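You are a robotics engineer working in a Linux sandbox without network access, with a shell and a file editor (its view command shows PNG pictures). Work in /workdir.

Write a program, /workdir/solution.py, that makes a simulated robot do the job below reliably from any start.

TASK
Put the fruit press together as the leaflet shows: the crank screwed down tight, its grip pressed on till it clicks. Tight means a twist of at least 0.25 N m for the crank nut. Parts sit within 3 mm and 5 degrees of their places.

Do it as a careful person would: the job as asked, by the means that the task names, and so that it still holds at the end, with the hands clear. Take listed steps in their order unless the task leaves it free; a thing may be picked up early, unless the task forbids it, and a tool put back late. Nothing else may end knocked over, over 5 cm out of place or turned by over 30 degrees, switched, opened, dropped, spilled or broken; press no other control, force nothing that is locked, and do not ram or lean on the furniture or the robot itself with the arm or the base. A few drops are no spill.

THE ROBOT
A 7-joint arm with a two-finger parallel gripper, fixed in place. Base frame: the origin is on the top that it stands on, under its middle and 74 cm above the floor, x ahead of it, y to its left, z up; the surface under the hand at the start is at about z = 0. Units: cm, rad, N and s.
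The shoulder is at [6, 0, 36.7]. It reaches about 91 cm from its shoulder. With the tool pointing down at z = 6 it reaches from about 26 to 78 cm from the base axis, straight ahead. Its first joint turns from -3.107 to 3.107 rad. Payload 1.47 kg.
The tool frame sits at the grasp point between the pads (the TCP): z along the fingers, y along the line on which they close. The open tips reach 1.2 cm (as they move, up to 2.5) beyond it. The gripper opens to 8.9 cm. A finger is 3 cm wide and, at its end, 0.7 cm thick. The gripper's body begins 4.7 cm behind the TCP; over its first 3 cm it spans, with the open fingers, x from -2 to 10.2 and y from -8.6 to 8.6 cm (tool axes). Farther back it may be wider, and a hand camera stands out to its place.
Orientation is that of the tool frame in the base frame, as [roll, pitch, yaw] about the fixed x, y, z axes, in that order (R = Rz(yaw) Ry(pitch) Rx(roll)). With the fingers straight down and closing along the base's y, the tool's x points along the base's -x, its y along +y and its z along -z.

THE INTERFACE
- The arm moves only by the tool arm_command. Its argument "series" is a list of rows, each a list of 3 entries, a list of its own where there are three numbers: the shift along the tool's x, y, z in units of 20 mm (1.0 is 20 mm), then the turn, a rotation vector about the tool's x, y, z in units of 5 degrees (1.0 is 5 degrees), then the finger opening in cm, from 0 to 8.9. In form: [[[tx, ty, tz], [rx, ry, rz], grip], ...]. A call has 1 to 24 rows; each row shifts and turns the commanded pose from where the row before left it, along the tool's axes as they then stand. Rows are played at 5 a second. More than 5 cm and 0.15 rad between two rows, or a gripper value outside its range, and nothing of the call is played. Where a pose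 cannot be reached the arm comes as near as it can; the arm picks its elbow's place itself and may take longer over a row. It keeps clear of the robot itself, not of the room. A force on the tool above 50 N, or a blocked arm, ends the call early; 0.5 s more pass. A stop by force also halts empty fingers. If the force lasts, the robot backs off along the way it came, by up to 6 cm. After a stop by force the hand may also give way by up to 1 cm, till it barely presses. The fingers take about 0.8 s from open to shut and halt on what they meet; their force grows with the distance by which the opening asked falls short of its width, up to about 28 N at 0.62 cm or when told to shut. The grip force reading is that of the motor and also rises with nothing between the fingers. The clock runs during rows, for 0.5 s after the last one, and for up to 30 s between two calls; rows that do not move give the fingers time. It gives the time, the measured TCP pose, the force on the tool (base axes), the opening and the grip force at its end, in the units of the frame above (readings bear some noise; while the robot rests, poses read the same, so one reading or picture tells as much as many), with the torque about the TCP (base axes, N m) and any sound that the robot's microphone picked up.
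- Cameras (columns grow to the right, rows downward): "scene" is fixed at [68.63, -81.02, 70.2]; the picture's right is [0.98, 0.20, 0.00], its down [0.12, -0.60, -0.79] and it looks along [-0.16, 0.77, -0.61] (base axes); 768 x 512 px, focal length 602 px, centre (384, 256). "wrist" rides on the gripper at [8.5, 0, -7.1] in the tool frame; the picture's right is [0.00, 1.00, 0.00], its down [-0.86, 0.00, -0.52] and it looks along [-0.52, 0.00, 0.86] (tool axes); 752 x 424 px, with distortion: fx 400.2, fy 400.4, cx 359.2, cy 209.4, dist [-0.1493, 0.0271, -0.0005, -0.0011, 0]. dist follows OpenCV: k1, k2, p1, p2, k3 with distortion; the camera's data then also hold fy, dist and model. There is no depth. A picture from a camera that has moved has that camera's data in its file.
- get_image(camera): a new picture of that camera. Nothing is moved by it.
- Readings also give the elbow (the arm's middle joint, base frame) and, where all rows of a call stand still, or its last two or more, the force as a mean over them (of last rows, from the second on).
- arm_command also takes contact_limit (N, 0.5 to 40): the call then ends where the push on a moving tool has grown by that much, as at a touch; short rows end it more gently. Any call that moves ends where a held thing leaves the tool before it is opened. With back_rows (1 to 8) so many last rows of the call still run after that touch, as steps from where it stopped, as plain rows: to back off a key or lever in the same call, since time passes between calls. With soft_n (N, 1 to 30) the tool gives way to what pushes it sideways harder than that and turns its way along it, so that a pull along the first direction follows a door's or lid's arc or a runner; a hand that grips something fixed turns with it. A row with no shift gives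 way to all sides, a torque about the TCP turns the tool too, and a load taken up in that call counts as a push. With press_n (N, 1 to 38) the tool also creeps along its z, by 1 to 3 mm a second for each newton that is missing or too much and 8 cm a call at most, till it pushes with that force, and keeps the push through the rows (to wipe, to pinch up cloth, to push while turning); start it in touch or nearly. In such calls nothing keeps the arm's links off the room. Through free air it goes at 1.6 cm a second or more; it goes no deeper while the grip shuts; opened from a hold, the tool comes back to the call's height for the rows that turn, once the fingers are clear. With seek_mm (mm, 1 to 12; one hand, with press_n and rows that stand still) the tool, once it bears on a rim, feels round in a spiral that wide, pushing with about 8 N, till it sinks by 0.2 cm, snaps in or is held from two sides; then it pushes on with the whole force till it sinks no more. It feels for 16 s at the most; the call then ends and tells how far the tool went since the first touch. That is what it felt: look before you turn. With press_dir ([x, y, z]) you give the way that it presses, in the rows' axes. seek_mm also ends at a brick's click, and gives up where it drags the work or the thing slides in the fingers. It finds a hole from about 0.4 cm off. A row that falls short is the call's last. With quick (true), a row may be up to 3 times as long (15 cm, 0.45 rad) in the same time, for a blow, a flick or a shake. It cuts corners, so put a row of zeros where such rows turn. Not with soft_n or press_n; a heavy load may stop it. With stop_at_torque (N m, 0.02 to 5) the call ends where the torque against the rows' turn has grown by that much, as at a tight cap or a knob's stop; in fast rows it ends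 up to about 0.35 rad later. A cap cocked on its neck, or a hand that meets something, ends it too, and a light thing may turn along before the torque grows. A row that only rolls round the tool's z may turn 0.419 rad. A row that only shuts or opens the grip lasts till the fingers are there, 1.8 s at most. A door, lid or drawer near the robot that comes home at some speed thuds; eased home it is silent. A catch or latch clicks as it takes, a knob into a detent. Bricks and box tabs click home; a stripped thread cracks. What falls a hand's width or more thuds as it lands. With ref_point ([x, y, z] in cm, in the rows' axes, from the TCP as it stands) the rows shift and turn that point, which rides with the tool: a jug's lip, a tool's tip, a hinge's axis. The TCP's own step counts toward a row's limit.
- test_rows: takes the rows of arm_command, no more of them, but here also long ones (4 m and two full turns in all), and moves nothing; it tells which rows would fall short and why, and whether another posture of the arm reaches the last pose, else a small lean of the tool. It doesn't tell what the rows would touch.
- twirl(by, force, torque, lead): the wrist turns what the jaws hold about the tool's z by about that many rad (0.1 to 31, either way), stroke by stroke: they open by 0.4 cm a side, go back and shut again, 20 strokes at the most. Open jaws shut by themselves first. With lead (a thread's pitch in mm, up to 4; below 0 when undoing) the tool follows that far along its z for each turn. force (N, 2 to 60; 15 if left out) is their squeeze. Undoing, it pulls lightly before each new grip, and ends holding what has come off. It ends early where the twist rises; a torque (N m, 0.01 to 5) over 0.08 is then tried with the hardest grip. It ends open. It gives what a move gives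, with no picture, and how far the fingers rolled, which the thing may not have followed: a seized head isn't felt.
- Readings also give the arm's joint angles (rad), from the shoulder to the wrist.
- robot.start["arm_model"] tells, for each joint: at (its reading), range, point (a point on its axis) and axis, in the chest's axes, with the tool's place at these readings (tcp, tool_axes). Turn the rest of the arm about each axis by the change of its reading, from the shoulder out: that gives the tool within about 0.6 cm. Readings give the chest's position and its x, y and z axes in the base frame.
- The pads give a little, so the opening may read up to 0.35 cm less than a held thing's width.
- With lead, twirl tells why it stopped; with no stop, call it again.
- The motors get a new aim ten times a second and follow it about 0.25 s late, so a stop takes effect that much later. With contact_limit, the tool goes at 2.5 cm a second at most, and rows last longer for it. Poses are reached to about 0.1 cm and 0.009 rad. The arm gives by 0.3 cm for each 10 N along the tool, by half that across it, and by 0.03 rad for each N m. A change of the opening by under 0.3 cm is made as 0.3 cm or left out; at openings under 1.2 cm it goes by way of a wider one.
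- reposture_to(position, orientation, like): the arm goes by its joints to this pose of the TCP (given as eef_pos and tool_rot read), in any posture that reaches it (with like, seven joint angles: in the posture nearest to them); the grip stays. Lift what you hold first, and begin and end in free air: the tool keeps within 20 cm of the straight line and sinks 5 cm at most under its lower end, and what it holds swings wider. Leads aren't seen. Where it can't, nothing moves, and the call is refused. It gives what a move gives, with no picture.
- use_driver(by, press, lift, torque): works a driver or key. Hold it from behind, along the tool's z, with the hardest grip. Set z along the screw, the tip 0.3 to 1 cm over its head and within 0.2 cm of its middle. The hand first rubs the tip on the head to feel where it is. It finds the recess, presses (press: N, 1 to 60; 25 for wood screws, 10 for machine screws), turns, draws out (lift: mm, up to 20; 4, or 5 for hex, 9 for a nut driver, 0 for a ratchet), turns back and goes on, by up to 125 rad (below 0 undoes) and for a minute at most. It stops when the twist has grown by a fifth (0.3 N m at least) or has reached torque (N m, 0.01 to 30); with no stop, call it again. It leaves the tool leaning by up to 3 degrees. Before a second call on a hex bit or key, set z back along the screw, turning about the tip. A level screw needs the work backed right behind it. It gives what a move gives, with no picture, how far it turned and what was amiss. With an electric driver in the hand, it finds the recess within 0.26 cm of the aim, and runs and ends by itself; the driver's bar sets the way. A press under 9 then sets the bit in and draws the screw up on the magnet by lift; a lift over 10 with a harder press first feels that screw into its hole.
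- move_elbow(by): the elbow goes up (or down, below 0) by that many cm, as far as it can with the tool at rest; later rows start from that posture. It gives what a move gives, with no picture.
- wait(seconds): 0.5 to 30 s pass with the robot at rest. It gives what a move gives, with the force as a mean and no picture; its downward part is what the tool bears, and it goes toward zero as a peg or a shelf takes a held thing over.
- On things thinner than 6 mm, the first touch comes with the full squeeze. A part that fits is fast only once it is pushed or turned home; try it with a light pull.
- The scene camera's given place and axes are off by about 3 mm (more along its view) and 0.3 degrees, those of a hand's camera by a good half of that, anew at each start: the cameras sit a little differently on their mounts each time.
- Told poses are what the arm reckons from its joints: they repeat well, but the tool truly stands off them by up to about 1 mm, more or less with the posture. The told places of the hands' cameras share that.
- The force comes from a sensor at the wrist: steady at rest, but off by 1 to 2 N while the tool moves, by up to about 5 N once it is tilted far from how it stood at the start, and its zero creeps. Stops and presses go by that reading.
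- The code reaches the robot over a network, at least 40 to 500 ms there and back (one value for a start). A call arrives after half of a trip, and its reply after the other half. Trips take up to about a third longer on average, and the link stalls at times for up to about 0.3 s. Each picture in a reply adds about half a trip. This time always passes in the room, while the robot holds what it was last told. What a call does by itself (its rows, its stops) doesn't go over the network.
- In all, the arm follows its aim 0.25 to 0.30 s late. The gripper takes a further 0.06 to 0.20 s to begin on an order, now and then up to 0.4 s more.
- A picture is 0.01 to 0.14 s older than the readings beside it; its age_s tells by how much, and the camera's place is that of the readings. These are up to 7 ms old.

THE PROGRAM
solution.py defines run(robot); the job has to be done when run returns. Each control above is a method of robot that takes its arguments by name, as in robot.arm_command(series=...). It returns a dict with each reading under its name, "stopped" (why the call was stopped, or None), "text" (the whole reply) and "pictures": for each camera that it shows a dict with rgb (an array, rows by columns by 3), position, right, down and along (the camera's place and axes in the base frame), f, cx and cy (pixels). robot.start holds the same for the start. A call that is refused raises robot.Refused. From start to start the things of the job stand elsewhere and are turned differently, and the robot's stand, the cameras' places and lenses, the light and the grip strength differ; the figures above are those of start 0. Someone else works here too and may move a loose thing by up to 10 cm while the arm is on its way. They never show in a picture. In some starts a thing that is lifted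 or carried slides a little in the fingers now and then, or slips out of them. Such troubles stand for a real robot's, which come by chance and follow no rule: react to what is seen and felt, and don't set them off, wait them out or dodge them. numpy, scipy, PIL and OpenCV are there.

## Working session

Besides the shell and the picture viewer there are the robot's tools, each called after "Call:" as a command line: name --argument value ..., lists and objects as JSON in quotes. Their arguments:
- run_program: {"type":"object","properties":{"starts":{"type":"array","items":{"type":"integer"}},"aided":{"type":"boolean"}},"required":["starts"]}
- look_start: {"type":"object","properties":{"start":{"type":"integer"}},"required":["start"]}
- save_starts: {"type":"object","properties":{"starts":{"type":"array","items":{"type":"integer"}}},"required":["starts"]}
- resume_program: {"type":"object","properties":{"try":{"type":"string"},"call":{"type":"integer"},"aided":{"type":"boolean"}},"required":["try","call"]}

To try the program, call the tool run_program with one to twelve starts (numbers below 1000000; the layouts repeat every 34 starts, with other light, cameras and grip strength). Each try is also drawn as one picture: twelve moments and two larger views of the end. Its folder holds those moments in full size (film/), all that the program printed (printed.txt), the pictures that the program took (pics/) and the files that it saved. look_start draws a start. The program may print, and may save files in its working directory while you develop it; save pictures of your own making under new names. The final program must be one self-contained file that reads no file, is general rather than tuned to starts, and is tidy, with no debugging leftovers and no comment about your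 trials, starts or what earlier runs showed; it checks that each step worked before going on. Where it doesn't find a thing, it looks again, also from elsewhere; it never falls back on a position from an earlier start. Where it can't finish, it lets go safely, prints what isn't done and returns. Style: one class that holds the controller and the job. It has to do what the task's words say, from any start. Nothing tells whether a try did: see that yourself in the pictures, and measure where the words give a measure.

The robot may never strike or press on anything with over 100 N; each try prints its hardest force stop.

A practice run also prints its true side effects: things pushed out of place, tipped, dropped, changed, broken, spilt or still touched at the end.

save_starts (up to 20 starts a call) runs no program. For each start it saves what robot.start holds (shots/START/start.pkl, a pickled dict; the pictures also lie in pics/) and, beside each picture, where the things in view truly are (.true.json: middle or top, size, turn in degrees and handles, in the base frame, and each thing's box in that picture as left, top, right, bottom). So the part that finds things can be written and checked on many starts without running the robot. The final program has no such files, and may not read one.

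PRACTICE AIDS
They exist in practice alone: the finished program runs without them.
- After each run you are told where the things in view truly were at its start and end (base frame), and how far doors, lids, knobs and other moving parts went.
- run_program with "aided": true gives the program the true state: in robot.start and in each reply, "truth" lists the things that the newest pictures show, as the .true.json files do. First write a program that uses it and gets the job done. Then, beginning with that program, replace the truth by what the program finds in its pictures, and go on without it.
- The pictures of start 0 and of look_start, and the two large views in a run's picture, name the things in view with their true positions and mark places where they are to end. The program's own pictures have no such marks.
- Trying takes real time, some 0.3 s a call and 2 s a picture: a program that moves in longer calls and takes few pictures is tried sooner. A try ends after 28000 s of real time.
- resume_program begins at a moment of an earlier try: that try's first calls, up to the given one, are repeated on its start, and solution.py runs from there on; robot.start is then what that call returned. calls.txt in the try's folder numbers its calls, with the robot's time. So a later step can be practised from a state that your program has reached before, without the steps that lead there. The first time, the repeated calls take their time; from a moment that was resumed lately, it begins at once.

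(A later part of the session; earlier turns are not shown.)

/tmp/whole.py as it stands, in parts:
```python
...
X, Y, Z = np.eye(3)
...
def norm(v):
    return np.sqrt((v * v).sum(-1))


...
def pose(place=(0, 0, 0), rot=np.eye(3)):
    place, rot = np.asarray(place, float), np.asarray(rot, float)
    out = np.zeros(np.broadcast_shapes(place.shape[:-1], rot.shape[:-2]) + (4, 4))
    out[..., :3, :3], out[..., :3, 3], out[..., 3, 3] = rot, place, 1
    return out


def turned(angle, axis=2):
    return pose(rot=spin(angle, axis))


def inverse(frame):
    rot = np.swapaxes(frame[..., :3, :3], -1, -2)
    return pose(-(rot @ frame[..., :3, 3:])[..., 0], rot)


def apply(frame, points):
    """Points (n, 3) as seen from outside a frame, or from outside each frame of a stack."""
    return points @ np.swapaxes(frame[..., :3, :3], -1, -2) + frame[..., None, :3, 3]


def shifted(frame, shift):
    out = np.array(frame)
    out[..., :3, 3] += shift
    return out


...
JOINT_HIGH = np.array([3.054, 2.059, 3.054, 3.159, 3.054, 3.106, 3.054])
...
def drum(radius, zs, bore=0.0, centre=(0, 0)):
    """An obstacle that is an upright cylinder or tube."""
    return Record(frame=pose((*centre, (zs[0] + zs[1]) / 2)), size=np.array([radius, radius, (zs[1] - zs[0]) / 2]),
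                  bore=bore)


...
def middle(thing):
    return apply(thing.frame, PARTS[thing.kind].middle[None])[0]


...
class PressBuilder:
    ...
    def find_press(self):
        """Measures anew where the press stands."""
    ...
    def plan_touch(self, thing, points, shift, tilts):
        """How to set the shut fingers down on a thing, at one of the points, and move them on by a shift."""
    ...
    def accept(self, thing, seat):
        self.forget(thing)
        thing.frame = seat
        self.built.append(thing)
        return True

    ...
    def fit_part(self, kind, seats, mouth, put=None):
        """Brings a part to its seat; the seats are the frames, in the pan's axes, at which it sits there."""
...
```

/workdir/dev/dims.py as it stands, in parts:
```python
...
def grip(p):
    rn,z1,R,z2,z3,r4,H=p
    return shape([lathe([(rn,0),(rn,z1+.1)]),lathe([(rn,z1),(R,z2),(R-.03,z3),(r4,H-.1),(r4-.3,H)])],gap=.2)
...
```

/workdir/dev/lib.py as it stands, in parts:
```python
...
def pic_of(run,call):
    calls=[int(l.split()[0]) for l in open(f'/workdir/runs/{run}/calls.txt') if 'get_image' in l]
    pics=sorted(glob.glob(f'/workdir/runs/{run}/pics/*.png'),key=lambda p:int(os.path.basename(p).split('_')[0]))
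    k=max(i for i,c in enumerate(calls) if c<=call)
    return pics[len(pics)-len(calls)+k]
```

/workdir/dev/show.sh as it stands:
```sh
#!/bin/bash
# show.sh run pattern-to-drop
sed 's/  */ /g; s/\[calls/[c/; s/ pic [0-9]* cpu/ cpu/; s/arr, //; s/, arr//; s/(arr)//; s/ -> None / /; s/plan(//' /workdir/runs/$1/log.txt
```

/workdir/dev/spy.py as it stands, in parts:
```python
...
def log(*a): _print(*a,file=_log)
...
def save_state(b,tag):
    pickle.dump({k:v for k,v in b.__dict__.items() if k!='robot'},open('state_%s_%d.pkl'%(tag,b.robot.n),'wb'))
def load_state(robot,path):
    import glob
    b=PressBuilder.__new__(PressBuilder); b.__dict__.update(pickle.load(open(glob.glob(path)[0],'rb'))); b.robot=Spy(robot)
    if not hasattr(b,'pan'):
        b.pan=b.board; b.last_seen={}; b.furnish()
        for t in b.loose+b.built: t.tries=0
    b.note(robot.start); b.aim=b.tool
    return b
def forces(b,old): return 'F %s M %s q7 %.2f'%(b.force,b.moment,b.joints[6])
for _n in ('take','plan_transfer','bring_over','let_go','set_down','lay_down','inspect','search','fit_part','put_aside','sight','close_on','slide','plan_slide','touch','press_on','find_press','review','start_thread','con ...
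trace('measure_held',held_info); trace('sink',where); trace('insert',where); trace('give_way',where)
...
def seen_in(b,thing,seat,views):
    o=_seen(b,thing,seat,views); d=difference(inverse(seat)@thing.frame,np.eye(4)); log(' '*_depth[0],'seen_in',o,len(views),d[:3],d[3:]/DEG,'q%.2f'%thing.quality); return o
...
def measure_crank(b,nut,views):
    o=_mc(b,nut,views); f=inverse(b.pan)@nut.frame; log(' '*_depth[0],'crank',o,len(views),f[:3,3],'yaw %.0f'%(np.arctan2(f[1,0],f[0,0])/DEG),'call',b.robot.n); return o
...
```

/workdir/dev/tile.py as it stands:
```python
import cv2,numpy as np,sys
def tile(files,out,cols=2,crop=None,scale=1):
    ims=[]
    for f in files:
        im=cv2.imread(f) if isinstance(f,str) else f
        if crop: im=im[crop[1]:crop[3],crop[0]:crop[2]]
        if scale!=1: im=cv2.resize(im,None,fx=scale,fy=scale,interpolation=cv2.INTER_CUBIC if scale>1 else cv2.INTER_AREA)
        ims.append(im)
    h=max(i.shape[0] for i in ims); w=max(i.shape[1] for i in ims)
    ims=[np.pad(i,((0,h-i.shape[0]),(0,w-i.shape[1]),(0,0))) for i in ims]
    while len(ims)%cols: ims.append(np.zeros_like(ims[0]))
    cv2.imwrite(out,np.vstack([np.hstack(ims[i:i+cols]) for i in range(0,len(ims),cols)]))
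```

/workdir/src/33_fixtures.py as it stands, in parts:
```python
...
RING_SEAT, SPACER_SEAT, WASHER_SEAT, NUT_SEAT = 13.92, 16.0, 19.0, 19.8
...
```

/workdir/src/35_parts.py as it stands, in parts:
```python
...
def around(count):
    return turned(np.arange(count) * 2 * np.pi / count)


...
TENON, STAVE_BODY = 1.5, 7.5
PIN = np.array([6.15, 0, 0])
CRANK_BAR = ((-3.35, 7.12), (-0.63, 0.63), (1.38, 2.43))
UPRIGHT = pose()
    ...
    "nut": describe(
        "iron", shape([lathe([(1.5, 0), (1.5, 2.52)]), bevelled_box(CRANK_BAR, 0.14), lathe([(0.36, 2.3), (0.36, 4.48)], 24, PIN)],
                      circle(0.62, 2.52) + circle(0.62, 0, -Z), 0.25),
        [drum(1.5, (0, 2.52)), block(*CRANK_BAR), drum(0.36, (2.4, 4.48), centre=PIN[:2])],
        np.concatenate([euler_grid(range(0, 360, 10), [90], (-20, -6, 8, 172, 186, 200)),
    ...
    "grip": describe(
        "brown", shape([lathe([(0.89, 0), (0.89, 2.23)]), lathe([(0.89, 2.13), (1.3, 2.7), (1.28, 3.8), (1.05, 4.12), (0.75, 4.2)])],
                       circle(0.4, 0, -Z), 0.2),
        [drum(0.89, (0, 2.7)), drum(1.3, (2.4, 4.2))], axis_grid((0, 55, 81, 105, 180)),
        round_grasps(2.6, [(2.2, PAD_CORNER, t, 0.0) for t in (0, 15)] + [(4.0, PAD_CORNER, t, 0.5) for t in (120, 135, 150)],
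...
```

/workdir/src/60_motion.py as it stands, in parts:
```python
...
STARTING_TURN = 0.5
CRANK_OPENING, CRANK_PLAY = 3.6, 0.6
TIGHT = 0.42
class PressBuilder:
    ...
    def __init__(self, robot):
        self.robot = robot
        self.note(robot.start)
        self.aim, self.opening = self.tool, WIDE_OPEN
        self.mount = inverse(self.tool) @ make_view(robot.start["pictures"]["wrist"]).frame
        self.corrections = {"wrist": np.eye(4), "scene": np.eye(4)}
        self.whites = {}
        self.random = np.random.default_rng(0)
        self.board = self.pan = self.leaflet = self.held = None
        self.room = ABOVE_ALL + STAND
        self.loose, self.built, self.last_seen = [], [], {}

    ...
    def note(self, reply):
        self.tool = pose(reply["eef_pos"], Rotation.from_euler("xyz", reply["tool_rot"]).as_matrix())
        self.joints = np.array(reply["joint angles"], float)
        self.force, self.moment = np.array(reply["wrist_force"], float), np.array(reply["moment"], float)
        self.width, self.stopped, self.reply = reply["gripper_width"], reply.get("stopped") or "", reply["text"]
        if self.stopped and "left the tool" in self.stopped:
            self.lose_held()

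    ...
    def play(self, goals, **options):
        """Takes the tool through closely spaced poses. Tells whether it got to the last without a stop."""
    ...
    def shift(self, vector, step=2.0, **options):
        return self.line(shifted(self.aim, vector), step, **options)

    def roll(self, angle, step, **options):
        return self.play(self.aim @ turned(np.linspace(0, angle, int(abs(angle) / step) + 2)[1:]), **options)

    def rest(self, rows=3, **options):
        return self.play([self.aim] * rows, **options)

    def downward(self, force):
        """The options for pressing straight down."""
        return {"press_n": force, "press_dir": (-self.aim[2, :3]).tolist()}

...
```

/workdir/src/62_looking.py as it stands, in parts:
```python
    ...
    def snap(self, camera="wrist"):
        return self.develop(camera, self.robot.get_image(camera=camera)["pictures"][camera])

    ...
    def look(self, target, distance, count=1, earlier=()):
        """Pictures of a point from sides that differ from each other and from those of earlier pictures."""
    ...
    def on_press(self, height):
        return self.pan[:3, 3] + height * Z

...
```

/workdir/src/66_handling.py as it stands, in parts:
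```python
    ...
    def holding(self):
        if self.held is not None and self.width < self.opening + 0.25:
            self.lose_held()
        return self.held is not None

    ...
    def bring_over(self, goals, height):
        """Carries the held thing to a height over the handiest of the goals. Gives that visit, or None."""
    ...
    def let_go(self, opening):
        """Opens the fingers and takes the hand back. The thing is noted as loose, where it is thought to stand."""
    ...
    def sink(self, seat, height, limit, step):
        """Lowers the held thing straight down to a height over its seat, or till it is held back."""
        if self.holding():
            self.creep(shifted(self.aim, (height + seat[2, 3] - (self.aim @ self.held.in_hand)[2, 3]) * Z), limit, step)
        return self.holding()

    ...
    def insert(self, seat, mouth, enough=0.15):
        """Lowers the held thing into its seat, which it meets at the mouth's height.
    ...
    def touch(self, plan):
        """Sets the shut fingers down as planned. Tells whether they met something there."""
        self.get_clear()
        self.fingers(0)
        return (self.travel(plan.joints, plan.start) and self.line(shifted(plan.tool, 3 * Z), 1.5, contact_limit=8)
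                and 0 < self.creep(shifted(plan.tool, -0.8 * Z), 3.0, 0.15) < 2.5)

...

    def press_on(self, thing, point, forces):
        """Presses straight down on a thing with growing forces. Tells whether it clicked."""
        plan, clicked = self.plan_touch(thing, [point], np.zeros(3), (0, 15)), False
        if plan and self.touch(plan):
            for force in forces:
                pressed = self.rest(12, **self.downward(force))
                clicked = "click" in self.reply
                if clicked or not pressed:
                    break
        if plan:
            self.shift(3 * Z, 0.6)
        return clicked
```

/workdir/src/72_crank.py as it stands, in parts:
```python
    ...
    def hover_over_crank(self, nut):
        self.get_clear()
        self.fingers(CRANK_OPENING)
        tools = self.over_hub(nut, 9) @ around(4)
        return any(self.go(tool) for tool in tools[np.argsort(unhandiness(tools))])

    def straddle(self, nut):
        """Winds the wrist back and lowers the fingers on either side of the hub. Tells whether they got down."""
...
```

```bash
cd /workdir && dev/show.sh 022_start5 | cut -c1-230
```

```text
 crank True 1 [-0.03 0.04 19.93] yaw -100 call 1
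in F [-0.3 -0.2 0.4] M [ 0.02 -0.05 0. ] q7 -0.80 [-0.81 -0.01 -0.15 2.35 -0. 0.8 -0.8 ]
turned True F [ 0. -0.2 0. ] M [ 0. -0.01 0.03] q7 2.90 [-0.79 -0.01 -0.18 2.36 -0.01 0.8 2.9 ]
 crank True 1 [-0.05 -0.08 19.91] yaw 80 call 13
in F [-0.3 0.4 0.3] M [-0.07 -0.06 0.01] q7 -0.79 [-0.64 -0.01 -0.34 2.36 -0.01 0.8 -0.79]
 call 19 arm_command {'stop_at_torque': 0.06} F [-0.3 0.3 0.4] M [-0.05 -0.05 0. ] w 3.44 | stopped in row 8: the torque grew by the amount asked; the commanded pose is now the measu | []
turned False F [-0.3 0. 0.2] M [-0.01 -0.06 0. ] q7 0.71 [-0.64 -0.01 -0.34 2.36 -0. 0.8 0.71]
step F [-0.1 -0.2 0.3] M [ 0.02 -0.05 0.06] q7 0.74 [ 29.93 -34.92 22.96]
step F [-0.3 0.3 0.5] M [-0.05 -0.07 0.1 ] q7 0.76 [ 29.93 -34.92 22.95]
step F [0. 0.3 0.5] M [-0.05 -0.02 0.13] q7 0.80 [ 29.93 -34.92 22.95]
step F [ 0. -0.1 0.5] M [0.01 0. 0.15] q7 0.83 [ 29.93 -34.92 22.95]
step F [-0.2 -0.5 0.4] M [ 0.08 -0.05 0.16] q7 0.86 [ 29.94 -34.91 22.98]
step F [-0.3 -0.3 0.8] M [ 0.04 -0.05 0.2 ] q7 0.88 [ 29.95 -34.91 22.98]
step F [-0.8 0.1 0.6] M [-0.03 -0.12 0.2 ] q7 0.91 [ 29.95 -34.91 22.98]
step F [-0.4 0.4 0.5] M [-0.06 -0.07 0.25] q7 0.94 [ 29.95 -34.91 22.97]
step F [-0.6 -0.5 0.6] M [ 0.04 -0.09 0.33] q7 0.97 [ 29.95 -34.9 22.97]
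step F [-0.6 -0.6 0.4] M [ 0.05 -0.07 0.41] q7 1.00 [ 29.96 -34.9 22.97]
step F [-0.5 -0.2 0.2] M [-0.01 -0.06 0.45] q7 1.03 [ 29.96 -34.89 22.97]
 crank True 2 [-0.02 -0.03 19.85] yaw 10 call 40
 press [ 0.03 -0.01 -0. ] share 2.87 found 0.94
 press [ 0.03 -0.01 -0. ] share 2.87 found 0.94
 press [ 0.03 -0.01 -0. ] share 2.87 found 0.94
 press [ 0.03 -0.01 -0. ] share 2.87 found 0.94
 press [ 0.03 -0.01 -0. ] share 2.85 found 0.83
find_press() [c 41-50 cpu 2] 
[[ 1. 0. -0. 0.03]
 [-0. 1. 0. -0.01]
 [ 0. -0. 1. -0. ]
 [ 0. 0. 0. 1. ]]
```

```bash
cd /workdir && cat >> src/72_crank.py <<'E'
    def stroke(self, step):
        """Turns the crank as far as the wrist goes; once it resists, by small steps till it is tight.
        Gives the greatest twist."""
        self.rest()
        free, twists = self.moment[2], [0.0]
        room = lambda: JOINT_HIGH[6] - 0.15 - self.joints[6]
        while room() > 0.05 and len(twists) < 60 and max(twists) < TIGHT and np.sum(np.array(twists) > 0.15) < 24:
            if len(twists) % 6 == 1 and max(twists[-3:]) < 0.06:
                self.roll(room(), step, stop_at_torque=0.07)
            self.play([self.aim @ turned(0.025)] * 4)
            twists.append(self.moment[2] - free)
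        self.roll(-0.25, 0.1)
        return max(twists)

    def screw_down(self, nut):
        """Runs the nut down the spindle and tightens it. Tells whether it is tight and seen on the washer."""
        twist, placed_well = 0.0, False
        for _ in range(32):
            if not placed_well:
                self.find_press()
                self.measure_crank(nut, self.look(self.on_press(21), 22, 2))
                if twist > TIGHT - 0.1:
                    return abs(nut.frame[2, 3] - self.on_press(NUT_SEAT)[2]) < 0.25
            placed_well = ((placed_well or self.hover_over_crank(nut)) and self.measure_crank(nut, [self.snap()])
                           and self.straddle(nut))
            if placed_well:
                twist = self.stroke(0.07 if twist < 0.08 else 0.02)
                nut.frame = shifted(nut.frame, max(-PITCH / 2, self.on_press(NUT_SEAT)[2] - nut.frame[2, 3]) * Z)
                placed_well = self.shift(2.8 * Z, 0.7, contact_limit=6) and twist < 0.15
        return False

    def put_grip(self, seats, mouth):
        """Stands the held grip on the crank's pin and presses it home. Tells whether it is then seen there."""
        for _ in range(3):
            visit = self.bring_over(self.pan @ seats, mouth + 0.8)
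            self.clicked = False
            if visit and self.insert(visit.seat, mouth, mouth - 0.7):
                self.sink(visit.seat, -0.3, 8.0, 0.1)
                return self.holding() and self.press_home(self.let_go(visit.opening), visit.frame)
        return False

    def press_home(self, grip, seat):
        for _ in range(3):
            self.seen_in(grip, grip.frame, self.look(middle(grip), 22, 2))
            if grip.quality < 0.5 or norm((grip.frame - seat)[:2, 3]) > 0.4:
                break
            self.press_on(grip, apply(grip.frame, GRIP_HEIGHT * Z[None])[0], (10, 20, 30, 38))
            if self.seen_in(grip, seat, self.look(middle(grip), 22, 2)) and self.clicked:
                return self.accept(grip, seat)
        return False

    def fit_grip(self, nut):
        return self.fit_part("grip", inverse(self.pan) @ nut.frame @ pose(PIN + CRANK_BAR[2][1] * Z) @ around(24),
                             PIN_TOP - CRANK_BAR[2][1], self.put_grip)

E
python3 - <<'E'
import re
p='/workdir/src/35_parts.py'; s=open(p).read()
s=s.replace("PIN = np.array([6.15, 0, 0])\n","PIN, PIN_TOP, GRIP_HEIGHT, PITCH = np.array([6.15, 0, 0]), 4.48, 4.2, 0.175\n")
s=s.replace("(0.36, 4.48)], 24, PIN)","(0.36, PIN_TOP)], 24, PIN)").replace("drum(0.36, (2.4, 4.48)","drum(0.36, (2.4, PIN_TOP)").replace("(0.75, 4.2)","(0.75, GRIP_HEIGHT)").replace("drum(1.3, (2.4, 4.2))","drum(1.3, (2.4, GRIP_HEIGHT))")
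open(p,'w').write(s)
p='/workdir/src/60_motion.py'; s=open(p).read()
s=s.replace("CRANK_OPENING, CRANK_PLAY = 3.6, 0.6","CRANK_OPENING = 3.6")
s=s.replace("        self.robot = robot\n","        self.robot, self.clicked = robot, False\n")
s=s.replace("""        if self.stopped and "left the tool" in self.stopped:""","""        self.clicked = self.clicked or any("heard" in line and "click" in line for line in self.reply.splitlines())
        if "left the tool" in self.stopped:""")
open(p,'w').write(s)
p='/workdir/src/66_handling.py'; s=open(p).read()
a=s.index("    def press_on")
s=s[:a]+'''    def press_on(self, thing, point, forces):
        """Presses straight down on a thing with growing forces, till it clicks."""
        plan, quiet = self.plan_touch(thing, [point], np.zeros(3), (0, 15)), not self.clicked
        if plan and self.touch(plan):
            for force in forces:
                if not self.rest(12, **self.downward(force)) or (quiet and self.clicked):
                    break
        if plan:
            self.shift(3 * Z, 0.6)

'''
open(p,'w').write(s)
p='/workdir/dev/spy.py'; s=open(p).read()
s=s.replace("    b.note(robot.start)","    b.clicked=getattr(b,'clicked',False); b.note(robot.start)")
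s=s.replace("'start_thread','confirm')","'start_thread','confirm','stroke','screw_down','press_home')")
open(p,'w').write(s)
E
cat > dev/e2.py <<'E'
def run(robot):
    b=load_state(robot,'/workdir/runs/022_start5/state_end_*.pkl')
    nut=b.built[-1]
    log('grip',b.fit_grip(nut),b.clicked)
    save_state(b,'end')
E
./build.sh spy.py e2.py; tail -1 runs/022_start5/calls.txt; grep -n "heard" -r runs/*/log.txt | head -5
```

```text
2255 solution.py
481 923.2 s get_image
runs/014_start4/log.txt:177:   call 486 reposture_to {} F [-0.6  0.8  0.6] M [-0.1  -0.09  0.  ] w 1.68 | the held thing left the tool; the commanded pose is now the measured one | ['heard: thud']
runs/018_start4/log.txt:20:   call 28 arm_command {} F [-0.5  1.   0.3] M [-0.16 -0.06 -0.03] w 1.68 | stopped in row 3: the held thing left the tool; the commanded pose is now the measured one | ['heard: thud']
```

Call:
resume_program --try "022_start5" --call 481

```text
start 5: the program ran to its end; ended at 1543 s after 323 calls; force stops 0; side effects: none; picture: runs/023_start5/film.png
truly, at the start (base frame, cm): oak stave middle [40.2, 0.2, 6.7], turned 25.0 degrees; oak stave middle [29.8, -9.7, 1.9], turned 168.0 degrees; oak stave middle [37.6, -5.9, 1.9], turned 178.0 degrees; oak stave middle [28.5, -22.3, 1.9], turned 155.0 degrees; oak stave middle [54.9, -2.2, 0.5], turned 93.0 degrees; oak stave middle [38.3, 6.3, 1.9], turned -89.0 degrees; oak stave middle [47.2, 4.4, 1.9], turned -156.0 degrees; oak stave middle [47.8, -16.8, 1.9], turned 167.0 degrees; slotted ring middle [25.5, -56.5, 2.0], turned -90.0 degrees; pressing plunger middle [44.1, -72.0, 7.0], turned -90.0 degrees; spacer block middle [20.1, -68.0, 2.9], turned 17.0 degrees; thrust washer middle [19.9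, -11.2, 1.8], turned 1.0 degrees; crank nut middle [37.5, -58.6, 2.7], turned 97.0 degrees; crank grip middle [19.2, -21.0, 2.6], turned -124.0 degrees; press pan middle [28.7, -35.0, 11.1], turned -90.0 degrees; fruit press board middle [32.5, -35.0, 1.6], turned -90.0 degrees
truly, at the end (base frame, cm): oak stave middle [40.2, 0.2, 6.7], turned 25.0 degrees; oak stave middle [29.8, -9.7, 1.9], turned 168.0 degrees; oak stave middle [28.5, -22.3, 1.9], turned 155.0 degrees; oak stave middle [54.9, -2.2, 0.5], turned 93.0 degrees; oak stave middle [47.2, 4.4, 1.9], turned -156.0 degrees; oak stave middle [47.8, -16.8, 1.9], turned 167.0 degrees; slotted ring middle [25.5, -56.5, 2.0], turned -90.0 degrees; pressing plunger middle [29.9, -35.1, 10.4], turned -58.0 degrees; spacer block middle [29.9, -35.1, 17.5], turned 29.0 degrees; thrust washer middle [30.0, -35.1, 19.4], turned 74.0 degrees; crank nut middle [30.9, -36.7, 22.1], turned -59.0 degrees; crank grip middle [31.2, -45.7, 2.6], turned 14.0 degrees; press pan middle [28.6, -35.1, 11.1], turned -91.0 degrees; fruit press board middle [32.5, -35.0, 1.6], turned -90.0 degrees; fruit press leaflet middle [59.5, -63.0, 13.3], turned -90.0 degrees
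```

```bash
cd /workdir && dev/show.sh 023_start5 | cut -c1-230; tail -5 runs/023_start5/printed.txt
```

```text
 inspect([ 19.12 -21.01 2.64], 12, 25, 2) [c 1-7 cpu 0] 
 plan_transfer(grip[-13.99 -10.83 2.57] t81 q0.94) -> grip g15 w2.6 c4.3 tilt 12/70 open 4.8/4.8) [c 8-7 cpu 0] 
 sight(grip[-13.99 -10.83 2.57] t81 q0.94) -> [ 0.03 0.05 -0.04] [c 12-12 cpu 0] 
 close_on(2.60) -> True [c 13-15 cpu 0] 
 measure_held() -> True [c 18-18 cpu 0] q0.94 w2.56 moved [ 0.03 0.01 -0.02] [-0.01 2.03 0.46]
 take(grip g15 w2.6 c4.3 tilt 12/70 open 4.8/4.8)) -> True [c 8-18 cpu 0] 
 measure_held(rec) -> False [c 25-24 cpu 0] q0.09 w2.56 moved [0. 0. 0.] [0. 0. 0.]
 bring_over(2.85) [c 19-24 cpu 1] 
 measure_held(rec) -> False [c 27-26 cpu 0] q0.09 w2.56 moved [0. 0. 0.] [0. 0. 0.]
 bring_over(2.85) [c 25-26 cpu 1] 
 measure_held(rec) -> False [c 29-28 cpu 0] q0.19 w2.56 moved [0. 0. 0.] [0. 0. 0.]
 bring_over(2.85) [c 27-28 cpu 1] 
 measure_held() -> False [c 29-29 cpu 0] q0.00 w2.56 moved [0. 0. 0.] [0. 0. 0.]
 lay_down() [c 30-37 cpu 0] 
 put_aside() [c 29-37 cpu 0] 
 inspect([33.88 19.05 2. ], 17, 31, 3) [c 38-48 cpu 1] 
 search(grip) -> True [c 38-48 cpu 1] 
 inspect([33.87 19.39 1.15], 12, 25, 2) [c 49-58 cpu 0] 
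 plan_transfer(grip[-54.39 4.04 1.15] t80 q0.88) -> grip g19 w2.6 c2.3 tilt 40/40 open 4.8/4.8) [c 59-58 cpu 1] 
 sight(grip[-54.39 4.04 1.15] t80 q0.88) -> [-0.03 0.04 -0.1 ] [c 64-64 cpu 0] 
 close_on(2.60) -> True [c 65-67 cpu 0] 
 measure_held() -> True [c 70-70 cpu 0] q0.89 w2.56 moved [-0.01 -0.03 0.06] [ 0.34 0.68 -0.26]
 take(grip g19 w2.6 c2.3 tilt 40/40 open 4.8/4.8)) -> True [c 59-70 cpu 0] 
 measure_held(rec) -> True [c 75-74 cpu 0] q0.69 w2.56 moved [-0.03 0.01 0.01] [-0.07 -0.88 0.02]
 press [0. 0.04 0.05] share 0.11 found 0.97
 measure_held(rec) -> True [c 78-77 cpu 0] q0.70 w2.56 moved [-0.14 0. 0.17] [-0.08 -3.2 0.05]
 press [0.01 0. 0.01] share 0.16 found 0.95
 bring_over(2.85) -> visit(tilt 41 open 4.9) [c 71-77 cpu 1] 
 sink(1.25, 3.00, 0.10) -> True [c 80-80 cpu 0] at [ 6.08 1.08 24.27] F [-1. 0. 0.8]
 sink(0.69, 7.00, 0.12) -> True [c 81-81 cpu 0] at [ 6.08 1.08 24.27] F [-0.9 0.2 0.9]
 call 82 arm_command {'seek_mm': 4, 'press_n': 6} F [0.2 0.2 2.5] M [-0.04 -0.05 0.05] w 2.56 | stopped in row 3: it sank and bears again, or is held from two sides; the commanded pose i | ['the tool went since the first touch: [-
 insert(2.05, 1.35) -> True [c 78-82 cpu 0] at [ 6.26 0.84 22.33] F [0.2 0.2 2.5]
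 sink(-0.30, 8.00, 0.10) -> True [c 83-83 cpu 0] at [ 6.29 0.85 22.31] F [-1.4 1.4 6.9]
 let_go(4.91) -> grip[ 6.25 0.88 24.41] t1 q1.00 [c 84-85 cpu 0] 
 seen_in False 2 [ 0.25 -0.07 0.23] [-0.25 -1.75 -0.02] q0.91
 touch(touch(tilt 0 shift [0. 0. 0.])) -> True [c 93-98 cpu 0] 
 call 99 arm_command {'press_n': 10} F [-2.6 1.9 10.1] M [ 0.08 -0.04 0.01] w 0.0 | None | []
 call 100 arm_command {'press_n': 20} F [-3.6 4.7 19.8] M [0.14 0.01 0.01] w 0.0 | None | ['heard: snap']
 call 101 arm_command {'press_n': 30} F [-5.3 8.6 30.9] M [0.2 0.1 0.03] w 0.0 | None | []
 call 102 arm_command {'press_n': 38} F [-6.4 8.9 38.3] M [0.19 0.13 0.03] w 0.0 | None | []
 press_on(grip[ 6.12 1.03 24.63] t0 q0.91, [ 30.97 -41.14 26.73], [4]) [c 93-103 cpu 0] 
 seen_in True 2 [ 0.12 -0.23 0.1 ] [-0.96 -0.48 0.03] q0.88
 seen_in True 2 [-0.01 0.06 0.03] [ 0.83 0.12 -0.07] q0.93
 touch(touch(tilt 0 shift [0. 0. 0.])) -> True [c 117-120 cpu 0] 
 call 121 arm_command {'press_n': 10} F [-3.1 4.5 9.6] M [ 0.07 -0.04 0.02] w 0.0 | None | []
 call 122 arm_command {'press_n': 20} F [-3.2 4.2 18.4] M [ 0.13 -0.02 0.01] w 0.0 | None | []
 call 123 arm_command {'press_n': 30} F [-5.4 8.2 29.8] M [0.24 0.06 0. ] w 0.0 | None | []
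 call 124 arm_command {'press_n': 38} F [-4.9 8.6 36.7] M [0.22 0.1 0.02] w 0.0 | None | []
 press_on(grip[ 6.09 1.21 24.5 ] t0 q0.93, [ 31.15 -41.11 26.6 ], [4]) [c 117-125 cpu 0] 
 seen_in False 2 [ 0.29 -0.36 0.09] [-0.58 -0.48 0.11] q0.87
 seen_in True 2 [-0.03 0.02 0.03] [0.22 0.15 0.08] q0.91
 press_home(grip[ 6.07 1.43 24.5 ] t0 q0.91) -> False [c 86-138 cpu 1] 
 put_aside() [c 139-138 cpu 0] 
 inspect([ 31.38 -41.08 24.5 ], 12, 25, 2) [c 139-144 cpu 0] 
 plan_transfer(grip[ 6.07 1.4 24.51] t0 q0.85) -> grip g1 w2.6 c0.2 tilt 0/0 open 4.8/4.8) [c 145-144 cpu 1] 
 sight(grip[ 6.07 1.4 24.51] t0 q0.85) -> [ 0.08 0.01 -0.03] [c 148-148 cpu 0] 
 close_on(2.60) -> True [c 149-151 cpu 0] 
 call 153 arm_command {'contact_limit': 12} F [ 1. -1.4 0.9] M [-0.11 -0.18 0. ] w 2.56 | stopped in row 1: the force on the tool changed by as much as was asked; the commanded pos | ['heard: pop']
 measure_held() -> True [c 156-156 cpu 0] q0.82 w2.56 moved [-0.02 0.06 0.23] [-0.97 -0.82 -0.02]
 take(grip g1 w2.6 c0.2 tilt 0/0 open 4.8/4.8)) -> True [c 145-156 cpu 0] 
 measure_held(rec) -> True [c 160-159 cpu 0] q0.89 w2.56 moved [-0.04 0.02 0.05] [-0.78 0.4 -0. ]
 press [ 0.07 -0.06 -0.03] share 0.88 found 0.82
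 measure_held(rec) -> True [c 163-162 cpu 0] q0.79 w2.56 moved [ 0.01 -0.01 -0.01] [ 0.1 0.12 -0.01]
 press [ 0.07 -0.05 -0.04] share 0.79 found 0.85
 bring_over(2.85) -> visit(tilt 1 open 4.9) [c 157-162 cpu 0] 
 sink(1.25, 3.00, 0.10) -> True [c 165-165 cpu 0] at [ 6.2 0.99 24.26] F [-0.6 0.1 0.7]
 sink(0.68, 7.00, 0.12) -> True [c 166-166 cpu 0] at [ 6.24 1.01 24.26] F [-0.5 0.3 0.6]
 call 167 arm_command {'seek_mm': 4, 'press_n': 6} F [0.1 0.4 1.5] M [-0.06 0. 0. ] w 2.56 | stopped in row 3: it sank and bears again, or is held from two sides; the commanded pose i | ['the tool went since the first touch: [0.45
 insert(2.05, 1.35) -> True [c 163-167 cpu 0] at [ 6.1 1.54 22.34] F [0.1 0.4 1.5]
 sink(-0.30, 8.00, 0.10) -> True [c 168-168 cpu 0] at [ 6.1 1.54 22.34] F [-0.3 0.4 1.4]
 let_go(4.91) -> grip[ 6.1 1.52 24.44] t1 q1.00 [c 169-170 cpu 0] 
 seen_in True 2 [0.01 0.08 0.2 ] [ 0.77 0.54 -0.05] q0.80
 press_home(grip[ 6.08 1.46 24.64] t1 q0.80) -> False [c 171-176 cpu 0] 
 put_aside() [c 177-176 cpu 0] 
 inspect([ 31.41 -41.09 24.64], 12, 25, 2) [c 177-183 cpu 0] 
 plan_transfer(grip[ 6.12 1.47 24.61] t1 q0.83) -> grip g1 w2.6 c0.2 tilt 1/0 open 4.8/4.8) [c 184-183 cpu 1] 
 sight(grip[ 6.12 1.47 24.61] t1 q0.83) -> [ 0.06 0.01 -0.02] [c 188-188 cpu 0] 
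 close_on(2.60) -> True [c 189-191 cpu 0] 
 measure_held() -> True [c 194-194 cpu 0] q0.84 w2.59 moved [-0.1 0.01 0.09] [-0.41 -0.35 -0.01]
 take(grip g1 w2.6 c0.2 tilt 1/0 open 4.8/4.8)) -> True [c 184-194 cpu 0] 
 measure_held(rec) -> True [c 197-196 cpu 0] q0.85 w2.59 moved [-0.02 0. 0.04] [-0.06 0.27 0.02]
 press [ 0.05 -0.03 -0.08] share 1.00 found 0.79
 measure_held(rec) -> True [c 200-199 cpu 0] q0.83 w2.59 moved [0. 0. 0.01] [-0.04 0.23 0.03]
 press [ 0.06 -0.05 -0.05] share 0.99 found 0.81
 bring_over(2.85) -> visit(tilt 1 open 4.9) [c 195-199 cpu 0] 
 sink(1.25, 3.00, 0.10) -> True [c 202-202 cpu 0] at [ 6.14 0.99 24.2 ] F [-0.6 0.3 0.4]
 sink(0.62, 7.00, 0.12) -> True [c 203-203 cpu 0] at [ 6.18 1. 24.2 ] F [-0.7 0.3 0.5]
 call 204 arm_command {'seek_mm': 4, 'press_n': 6} F [-0.6 0. 0.2] M [ 0. -0.09 0.01] w 2.56 | stopped in row 3: it sank and bears again, or is held from two sides; the commanded pose i | ['the tool went since the first touch: [-0
 insert(2.05, 1.35) -> True [c 200-204 cpu 0] at [ 6.33 0.85 23.4 ] F [-0.6 0. 0.2]
 sink(-0.30, 8.00, 0.10) -> True [c 205-205 cpu 0] at [ 6.63 0.94 22.41] F [ 0.5 -2.6 4.3]
 call 206 arm_command {} F [-0.4 0.4 0.2] M [-0.07 -0.08 0.01] w 4.93 | None | ['heard: thud']
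 let_go(4.94) -> grip[ 6.57 0.9 24.51] t2 q1.00 [c 206-207 cpu 0] 
 seen_in False 2 [ 0.11 0.15 -0.06] [ 1.64 0.81 -0.02] q0.00
 press_home(grip[ 6.42 0.96 24.45] t1 q0.00) -> False [c 208-213 cpu 0] 
 put_aside() [c 214-213 cpu 0] 
 inspect([ 30.91 -41.43 24.45], 12, 25, 3) [c 214-224 cpu 1] 
 put_aside() [c 225-224 cpu 0] 
 inspect([ 27.44 -48.1 2.8 ], 12, 25, 2) [c 225-234 cpu 0] 
 plan_transfer(grip[13.08 -2.53 2.63] t81 q0.91) [c 235-234 cpu 0] 
 plan_transfer(grip[13.08 -2.53 2.63] t81 q0.91) [c 235-234 cpu 0] 
 plan_transfer(grip[13.08 -2.53 2.63] t81 q0.91) [c 235-234 cpu 0] 
 plan_slide(grip[13.08 -2.53 2.63] t81 q0.91) -> touch(tilt 0 shift [0. 6. 0.]) [c 235-234 cpu 2] 
 touch(touch(tilt 0 shift [0. 6. 0.])) -> True [c 235-239 cpu 0] 
 call 240 arm_command {'press_n': 4} F [-0.3 0.4 5.2] M [-0.04 -0.06 0. ] w 0.0 | None | []
 call 241 arm_command {'contact_limit': 14, 'press_n': 4} F [-0.4 0. 0.3] M [-0.02 -0.06 0. ] w 0.0 | None | []
 slide(grip[13.03 3.56 2.63] t81 q0.91) -> True [c 235-242 cpu 2] 
 put_aside() [c 243-242 cpu 0] 
 inspect([ 33.52 -48.04 2.63], 14, 25, 3) [c 243-254 cpu 1] 
 plan_transfer(grip[10.79 1.15 2.48] t76 q0.80) [c 255-254 cpu 0] 
 plan_transfer(grip[10.79 1.15 2.48] t76 q0.80) [c 255-254 cpu 0] 
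 plan_transfer(grip[10.79 1.15 2.48] t76 q0.80) [c 255-254 cpu 0] 
 slide(grip[10.79 1.15 2.48] t76 q0.80) -> False [c 255-254 cpu 0] 
 put_aside() [c 255-254 cpu 0] 
 inspect([ 31.1 -45.8 2.48], 14, 25, 3) [c 255-264 cpu 0] 
 plan_transfer(grip[10.75 1.14 2.64] t82 q0.88) [c 265-264 cpu 0] 
 plan_transfer(grip[10.75 1.14 2.64] t82 q0.88) [c 265-264 cpu 0] 
 plan_transfer(grip[10.75 1.14 2.64] t82 q0.88) [c 265-264 cpu 0] 
 slide(grip[10.75 1.14 2.64] t82 q0.88) -> False [c 265-264 cpu 0] 
 put_aside() [c 265-264 cpu 0] 
 inspect([ 31.1 -45.77 2.64], 14, 25, 3) [c 265-273 cpu 0] 
 slide(grip[10.76 1.13 2.61] t82 q0.91) -> False [c 274-273 cpu 0] 
 put_aside() [c 274-273 cpu 0] 
 inspect([ 31.08 -45.77 2.61], 14, 25, 3) [c 274-283 cpu 0] 
 plan_transfer(grip[10.76 1.13 2.65] t84 q0.89) [c 284-283 cpu 0] 
 plan_transfer(grip[10.76 1.13 2.65] t84 q0.89) [c 284-283 cpu 0] 
 plan_transfer(grip[10.76 1.13 2.65] t84 q0.89) [c 284-283 cpu 0] 
 slide(grip[10.76 1.13 2.65] t84 q0.89) -> False [c 284-283 cpu 0] 
 put_aside() [c 284-283 cpu 0] 
 inspect([ 31.08 -45.78 2.65], 14, 25, 3) [c 284-292 cpu 0] 
 plan_transfer(grip[10.75 1.12 2.61] t83 q0.89) [c 293-292 cpu 0] 
 plan_transfer(grip[10.75 1.12 2.61] t83 q0.89) [c 293-292 cpu 0] 
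 plan_transfer(grip[10.75 1.12 2.61] t83 q0.89) [c 293-292 cpu 0] 
 slide(grip[10.75 1.12 2.61] t83 q0.89) -> False [c 293-292 cpu 0] 
 put_aside() [c 293-292 cpu 0] 
 inspect([ 31.08 -45.77 2.61], 14, 25, 3) [c 293-302 cpu 0] 
 slide(grip[10.76 1.12 2.63] t83 q0.88) -> False [c 303-302 cpu 0] 
 put_aside() [c 303-302 cpu 0] 
 inspect([ 31.08 -45.78 2.63], 14, 25, 3) [c 303-311 cpu 0] 
 plan_transfer(grip[10.76 1.12 2.6 ] t82 q0.89) [c 312-311 cpu 0] 
 plan_transfer(grip[10.76 1.12 2.6 ] t82 q0.89) [c 312-311 cpu 0] 
 plan_transfer(grip[10.76 1.12 2.6 ] t82 q0.89) [c 312-311 cpu 0] 
 slide(grip[10.76 1.12 2.6 ] t82 q0.89) -> False [c 312-311 cpu 0] 
 put_aside() [c 312-311 cpu 0] 
 inspect([ 31.08 -45.78 2.6 ], 14, 25, 3) [c 312-321 cpu 0] 
 plan_transfer(grip[10.77 1.13 2.64] t83 q0.91) [c 322-321 cpu 0] 
 plan_transfer(grip[10.77 1.13 2.64] t83 q0.91) [c 322-321 cpu 0] 
 plan_transfer(grip[10.77 1.13 2.64] t83 q0.91) [c 322-321 cpu 0] 
 slide(grip[10.77 1.13 2.64] t83 q0.91) -> False [c 322-321 cpu 0] 
 put_aside() [c 322-321 cpu 0] 
fit_part(grip, 2.05, <bound method PressBuilder.put_grip of <<run_path>.PressBuilder object at 0x7fb56867c980>>) -> False [c 1-321 cpu 23] 
grip False False
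```

```bash
cd /workdir && cat > /tmp/a.py <<'E'
exec(open('/workdir/dev/lib.py').read())
ims=[]
for c in (18,24,74,77,159,162):
    p=pic_of('023_start5',481+c); print(p)
    im=cv2.imread(p); im=(255*(im/255.)**.7).astype(np.uint8); ims.append(im[60:424,130:600])
cv2.imwrite('/workdir/dev/a.png',np.vstack([np.hstack(ims[:3]),np.hstack(ims[3:])]))
E
python3 /tmp/a.py; cat src/40*.py
```

```text
/workdir/runs/023_start5/pics/558_wrist.png
/workdir/runs/023_start5/pics/565_wrist.png
/workdir/runs/023_start5/pics/618_wrist.png
/workdir/runs/023_start5/pics/621_wrist.png
/workdir/runs/023_start5/pics/705_wrist.png
/workdir/runs/023_start5/pics/708_wrist.png
# ------------------------------------------------------------------------------------------------ pictures

TONES = np.array([[1 / 3, 1.4, 0], [1 / 3, -1.4, 1.4], [1 / 3, 0, -1.4]], np.float32)


def project(view, points):
    """Pixels and depths of points in a picture."""
    local = (points - view.frame[:3, 3]) @ view.frame[:3, :3]
    depth = local[..., 2]
    near = np.maximum(depth, 0.5)
    x, y = np.clip(local[..., 0] / near, -3, 3), np.clip(local[..., 1] / near, -3, 3)
    k1, k2, p1, p2, k3 = view.dist
    r2 = x * x + y * y
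    radial = 1 + r2 * (k1 + r2 * (k2 + r2 * k3))
    u = x * radial + 2 * p1 * x * y + p2 * (r2 + 2 * x * x)
    v = y * radial + p1 * (r2 + 2 * y * y) + 2 * p2 * x * y
    return np.stack([u * view.focal[0] + view.centre[0], v * view.focal[1] + view.centre[1]], -1), depth


def in_picture(view, pixels, depth, border=3):
    height, width = view.rgb.shape[:2]
    u, v = pixels[..., 0], pixels[..., 1]
    return (depth > 1) & (u > border) & (v > border) & (u < width - 1 - border) & (v < height - 1 - border)


def sample(image, pixels):
    """Bilinear values of an image at an array of pixels of any shape."""
    flat = pixels.reshape(-1, 2).astype(np.float32)
    count = len(flat)
    flat = np.concatenate([flat, np.zeros((-count % 1024 or 1024, 2), np.float32)]).reshape(-1, 1024, 2)
    values = cv2.remap(image, flat, None, cv2.INTER_LINEAR, borderMode=cv2.BORDER_REPLICATE)
    return values.reshape((-1,) + image.shape[2:])[:count].reshape(pixels.shape[:-1] + image.shape[2:])


def make_view(picture):
    """A picture with its camera. White is the colour of the board, screens are solids that hide things."""
    rot = Rotation.from_matrix(np.array([picture["right"], picture["down"], picture["along"]]).T).as_matrix()
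    rgb = np.asarray(picture["rgb"])
    light = cv2.GaussianBlur(rgb.astype(np.float32) / 255, (0, 0), 0.7)
    bright = light[light.min(2) > np.percentile(light.min(2), 80)]
    grain = np.median(norm((light[::4, 2:] - light[::4, :-2]) @ TONES)) / 2
    return Record(rgb=rgb, light=light, grain=grain, frame=pose(picture["position"], rot), white=np.median(bright, 0),
                  focal=np.array([picture["f"], picture.get("fy", picture["f"])]),
                  centre=np.array([picture["cx"], picture["cy"]]) - 0.5,
                  dist=np.asarray(picture.get("dist", np.zeros(5)), float), maps={}, screens=[])


def colour_mask(view, colour):
    """For each pixel, from 0 to 1, how well it matches a material."""
    if colour not in view.maps:
        logs = np.log(cv2.GaussianBlur(view.light, (0, 0), 0.8) / view.white + np.float32(0.015))
        red, yellow, level = logs[..., 0] - logs[..., 1], logs[..., 1] - logs[..., 2], logs.max(2)
        terms = {"red": lambda: [ramp(red, 0.2, 0.32), ramp(red - 2 * yellow, 0.1, 0.3)],
                 "oak": lambda: [ramp(yellow, 0.2, 0.27), ramp(red - 0.4 * yellow, -0.03, 0.03), ramp(red - yellow, 0.1, 0.02)],
                 "brass": lambda: [ramp(yellow, 0.2, 0.32), ramp(red - 0.45 * yellow, 0.03, -0.03)],
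                 "brown": lambda: [ramp(red, 0.14, 0.2), ramp(red - yellow, 0, 0.05), ramp(red - 2.5 * yellow, 0.22, 0.1),
                                   ramp(level, -0.2, -0.35)],
                 "iron": lambda: [ramp(level, -0.5, -0.75), ramp(red + yellow, 0.16, 0.08)]}
        view.maps[colour] = np.minimum.reduce(terms[colour]()).astype(np.float32)
    return view.maps[colour]


def look_up(view, image, points, outside=np.nan):
    """The values of an image where points of the room show in it."""
    pixels, depth = project(view, points)
    return np.where(in_picture(view, pixels, depth), sample(image, pixels), outside)


def hidden(points, eye, solids, frame):
    """Which points the solids, standing at frame, hide from the eye."""
    back = inverse(frame)
    points, eye = apply(back, points), apply(back, eye[None])[0]
    rays = eye - points
    reach = norm(rays)
    rays = rays / reach[:, None]
    out = np.zeros(len(points), bool)
    for body in solids:
        offset = body.centre - points
        along = np.clip((offset * rays).sum(1), 0, reach)
        near = np.flatnonzero(~out & (norm(offset - rays * along[:, None]) < body.radius))
        if len(near):
            gaps = points[near] @ body.planes[:, :3].T + body.planes[:, 3] + 0.015
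            rates = rays[near] @ body.planes[:, :3].T
            meets = -gaps / np.where(np.abs(rates) < 1e-9, 1e-9, rates)
            enter = np.where(rates <= -1e-9, meets, 0).max(1)
            leave = np.where(rates > -1e-9, meets, np.inf).min(1)
            out[near] = np.maximum(enter, 0) < np.minimum(leave, reach[near])
    return out


def visible_edges(model, frame, view, screens=()):
    """The edge points of a shape that a picture should show, with their pixels and normals."""
    eye = view.frame[:3, 3]
    sight = unit(apply(inverse(frame), eye[None]) - model.points)
    f1, f2 = (sight * model.n1).sum(1), (sight * model.n2).sum(1)
    contour = (f1 > 0) != (f2 > 0)
    index = np.flatnonzero(contour | (model.crease & (np.minimum(f1, f2) > 0.2)))
    points = apply(frame, model.points[index])
    pixels, depth = project(view, points)
    shown = ~hidden(points, eye, model.solids, frame)
    whole = model.length[index][shown].sum()
    shown &= in_picture(view, pixels, depth)
    for solids, place in list(view.screens) + list(screens):
        if shown.any():
            shown[shown] = ~hidden(points[shown], eye, solids, place)
    index, points, pixels, depth = index[shown], points[shown], pixels[shown], depth[shown]
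    along = project(view, points + 0.02 * model.tangents[index] @ frame[:3, :3].T)[0] - pixels
    normals = unit(along[:, ::-1] * [1, -1])
    outward = project(view, points + 0.02 * (model.n1 + model.n2)[index] @ frame[:3, :3].T)[0] - pixels
    normals *= np.where((normals * outward).sum(1) < 0, -1, 1)[:, None]
    return Record(index=index, points=points, pixels=pixels, normals=normals, contour=contour[index], depth=depth,
                  weight=np.minimum(norm(along) * 50 * model.length[index] / 4, 1.0),
                  share=model.length[index].sum() / max(whole, 1e-6))


def find_edges(view, edges, window, mask=None):
    """How far along its normal the picture's nearest clear edge lies from each point, and how clear it is."""
    steps = np.arange(-np.ceil(window) - 2, np.ceil(window) + 2.1)
    line = edges.pixels[:, None] + steps[:, None] * edges.normals[:, None]
    side = edges.normals[:, None, ::-1] * [1, -1]
    light = sum(sample(view.light, line + k * side) for k in (-1.2, 0, 1.2)) / 3
    slope = norm((light[:, 2:] - light[:, :-2]) @ TONES) / 2
    middle = slope[:, 1:-1]
    peak = (middle >= slope[:, :-2]) & (middle > slope[:, 2:])
    contrast = (middle - view.grain) / (light[:, 2:-2].mean(2) + 0.03)
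    clear = ramp(contrast, 0.006, 0.035) * peak
    merit = clear * (0.6 + 0.4 * ramp(contrast, 0, 0.15))
    if mask is not None:
        member = sample(mask, line)
        inner, outer = member[:, :-4], member[:, 4:]
        leaving = 0.3 + 0.3 * inner + 1.2 * np.maximum(inner - outer, 0) - 0.3 * np.maximum(outer - inner, 0)
        merit *= np.where(edges.contour[:, None], leaving, 0.3 + 0.7 * np.maximum(inner, outer))
    best = (merit * np.exp(-(steps[2:-2] / window) ** 2)).argmax(1)
    rows = np.arange(len(best))
    left, top, right = slope[rows, best], slope[rows, best + 1], slope[rows, best + 2]
    fine = np.clip(0.5 * (left - right) / np.minimum(left - 2 * top + right, -1e-9), -0.5, 0.5)
    return steps[2:-2][best] + fine, clear[rows, best]


def stiffness(shifts, turns, axes=np.eye(3)):
    """A prior's information matrix from its spreads (cm, rad) along and about the given axes."""
    out = np.zeros((6, 6))
    out[:3, :3] = axes @ np.diag(np.broadcast_to(shifts, 3) ** -2.0) @ axes.T
    out[3:, 3:] = axes @ np.diag(np.broadcast_to(turns, 3) ** -2.0) @ axes.T
    return out


def about(information, lever):
    """An information matrix for a point at a lever from a frame's origin, restated for the origin."""
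    carry = np.eye(6)
    carry[:3, 3:] = np.cross(np.eye(3), lever).T
    return carry.T @ information @ carry


def fit(model, frame, views, colour=None, windows=(8, 6, 4, 3, 2, 2, 1.5), prior=None, screens=()):
    """Moves a shape onto the edges in the pictures. A prior is a pose with its information matrix."""
    anchor, hold = prior or (frame, stiffness(3.0, 1.0))
    for window in windows:
        rows, offsets, weights = [np.zeros((0, 6))], [np.zeros(0)], [np.zeros(0)]
        for view in views:
            edges = visible_edges(model, frame, view, screens)
            if len(edges.index) < 4:
                continue
            offset, clear = find_edges(view, edges, window, colour and colour_mask(view, colour))
            moved = project(view, edges.points + 0.01 * np.eye(3)[:, None])[0] - edges.pixels
            gradient = (moved * edges.normals).sum(2).T * 100
            rows.append(np.hstack([gradient, np.cross(edges.points - frame[:3, 3], gradient)]))
            offsets.append(offset)
            weights.append(clear * edges.weight * np.where(edges.contour, 1, 0.6))
        rows, offsets, weights = np.concatenate(rows), np.concatenate(offsets), np.concatenate(weights)
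        step, away = np.zeros(6), difference(frame, anchor)
        damping = stiffness(0.1 * window, 0.04 * window)
        for scale in (window, 0.5 * window, 0.35 * window):
            robust = weights / (1 + ((offsets - rows @ step) / scale) ** 2) ** 2 / max(0.3 * window, 0.7) ** 2
            information = rows.T @ (rows * robust[:, None]) + hold
            step = np.linalg.solve(information + damping, rows.T @ (robust * offsets) - hold @ away)
        frame = nudged(frame, step)
    return frame


def support(model, frame, views, colour=None, screens=(), slack=1.5):
    """For each picture, the share of a shape's outline that is in sight, and the share of that which is there."""
    out = []
    for view in views:
        edges = visible_edges(model, frame, view, screens)
        if len(edges.index) < 4:
            out.append((0.0, 0.0))
            continue
        offset, clear = find_edges(view, edges, 2.0)
        found = np.minimum(2 * clear, 1) * np.clip(2 - np.abs(offset) / slack * 1.5, 0, 1)
        if colour:
            mask = colour_mask(view, colour)
            inner, outer = (sample(mask, edges.pixels + k * edges.normals) for k in (-2.5, 2.5))
            found *= np.clip(2 * np.where(edges.contour, inner, np.maximum(inner, outer)), 0, 1)
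        weight = edges.weight * np.where(edges.contour, 1, 0.2)
        out.append((edges.share, (found * weight).sum() / (weight.sum() + 1e-9)))
    return np.array(out).reshape(-1, 2)
```

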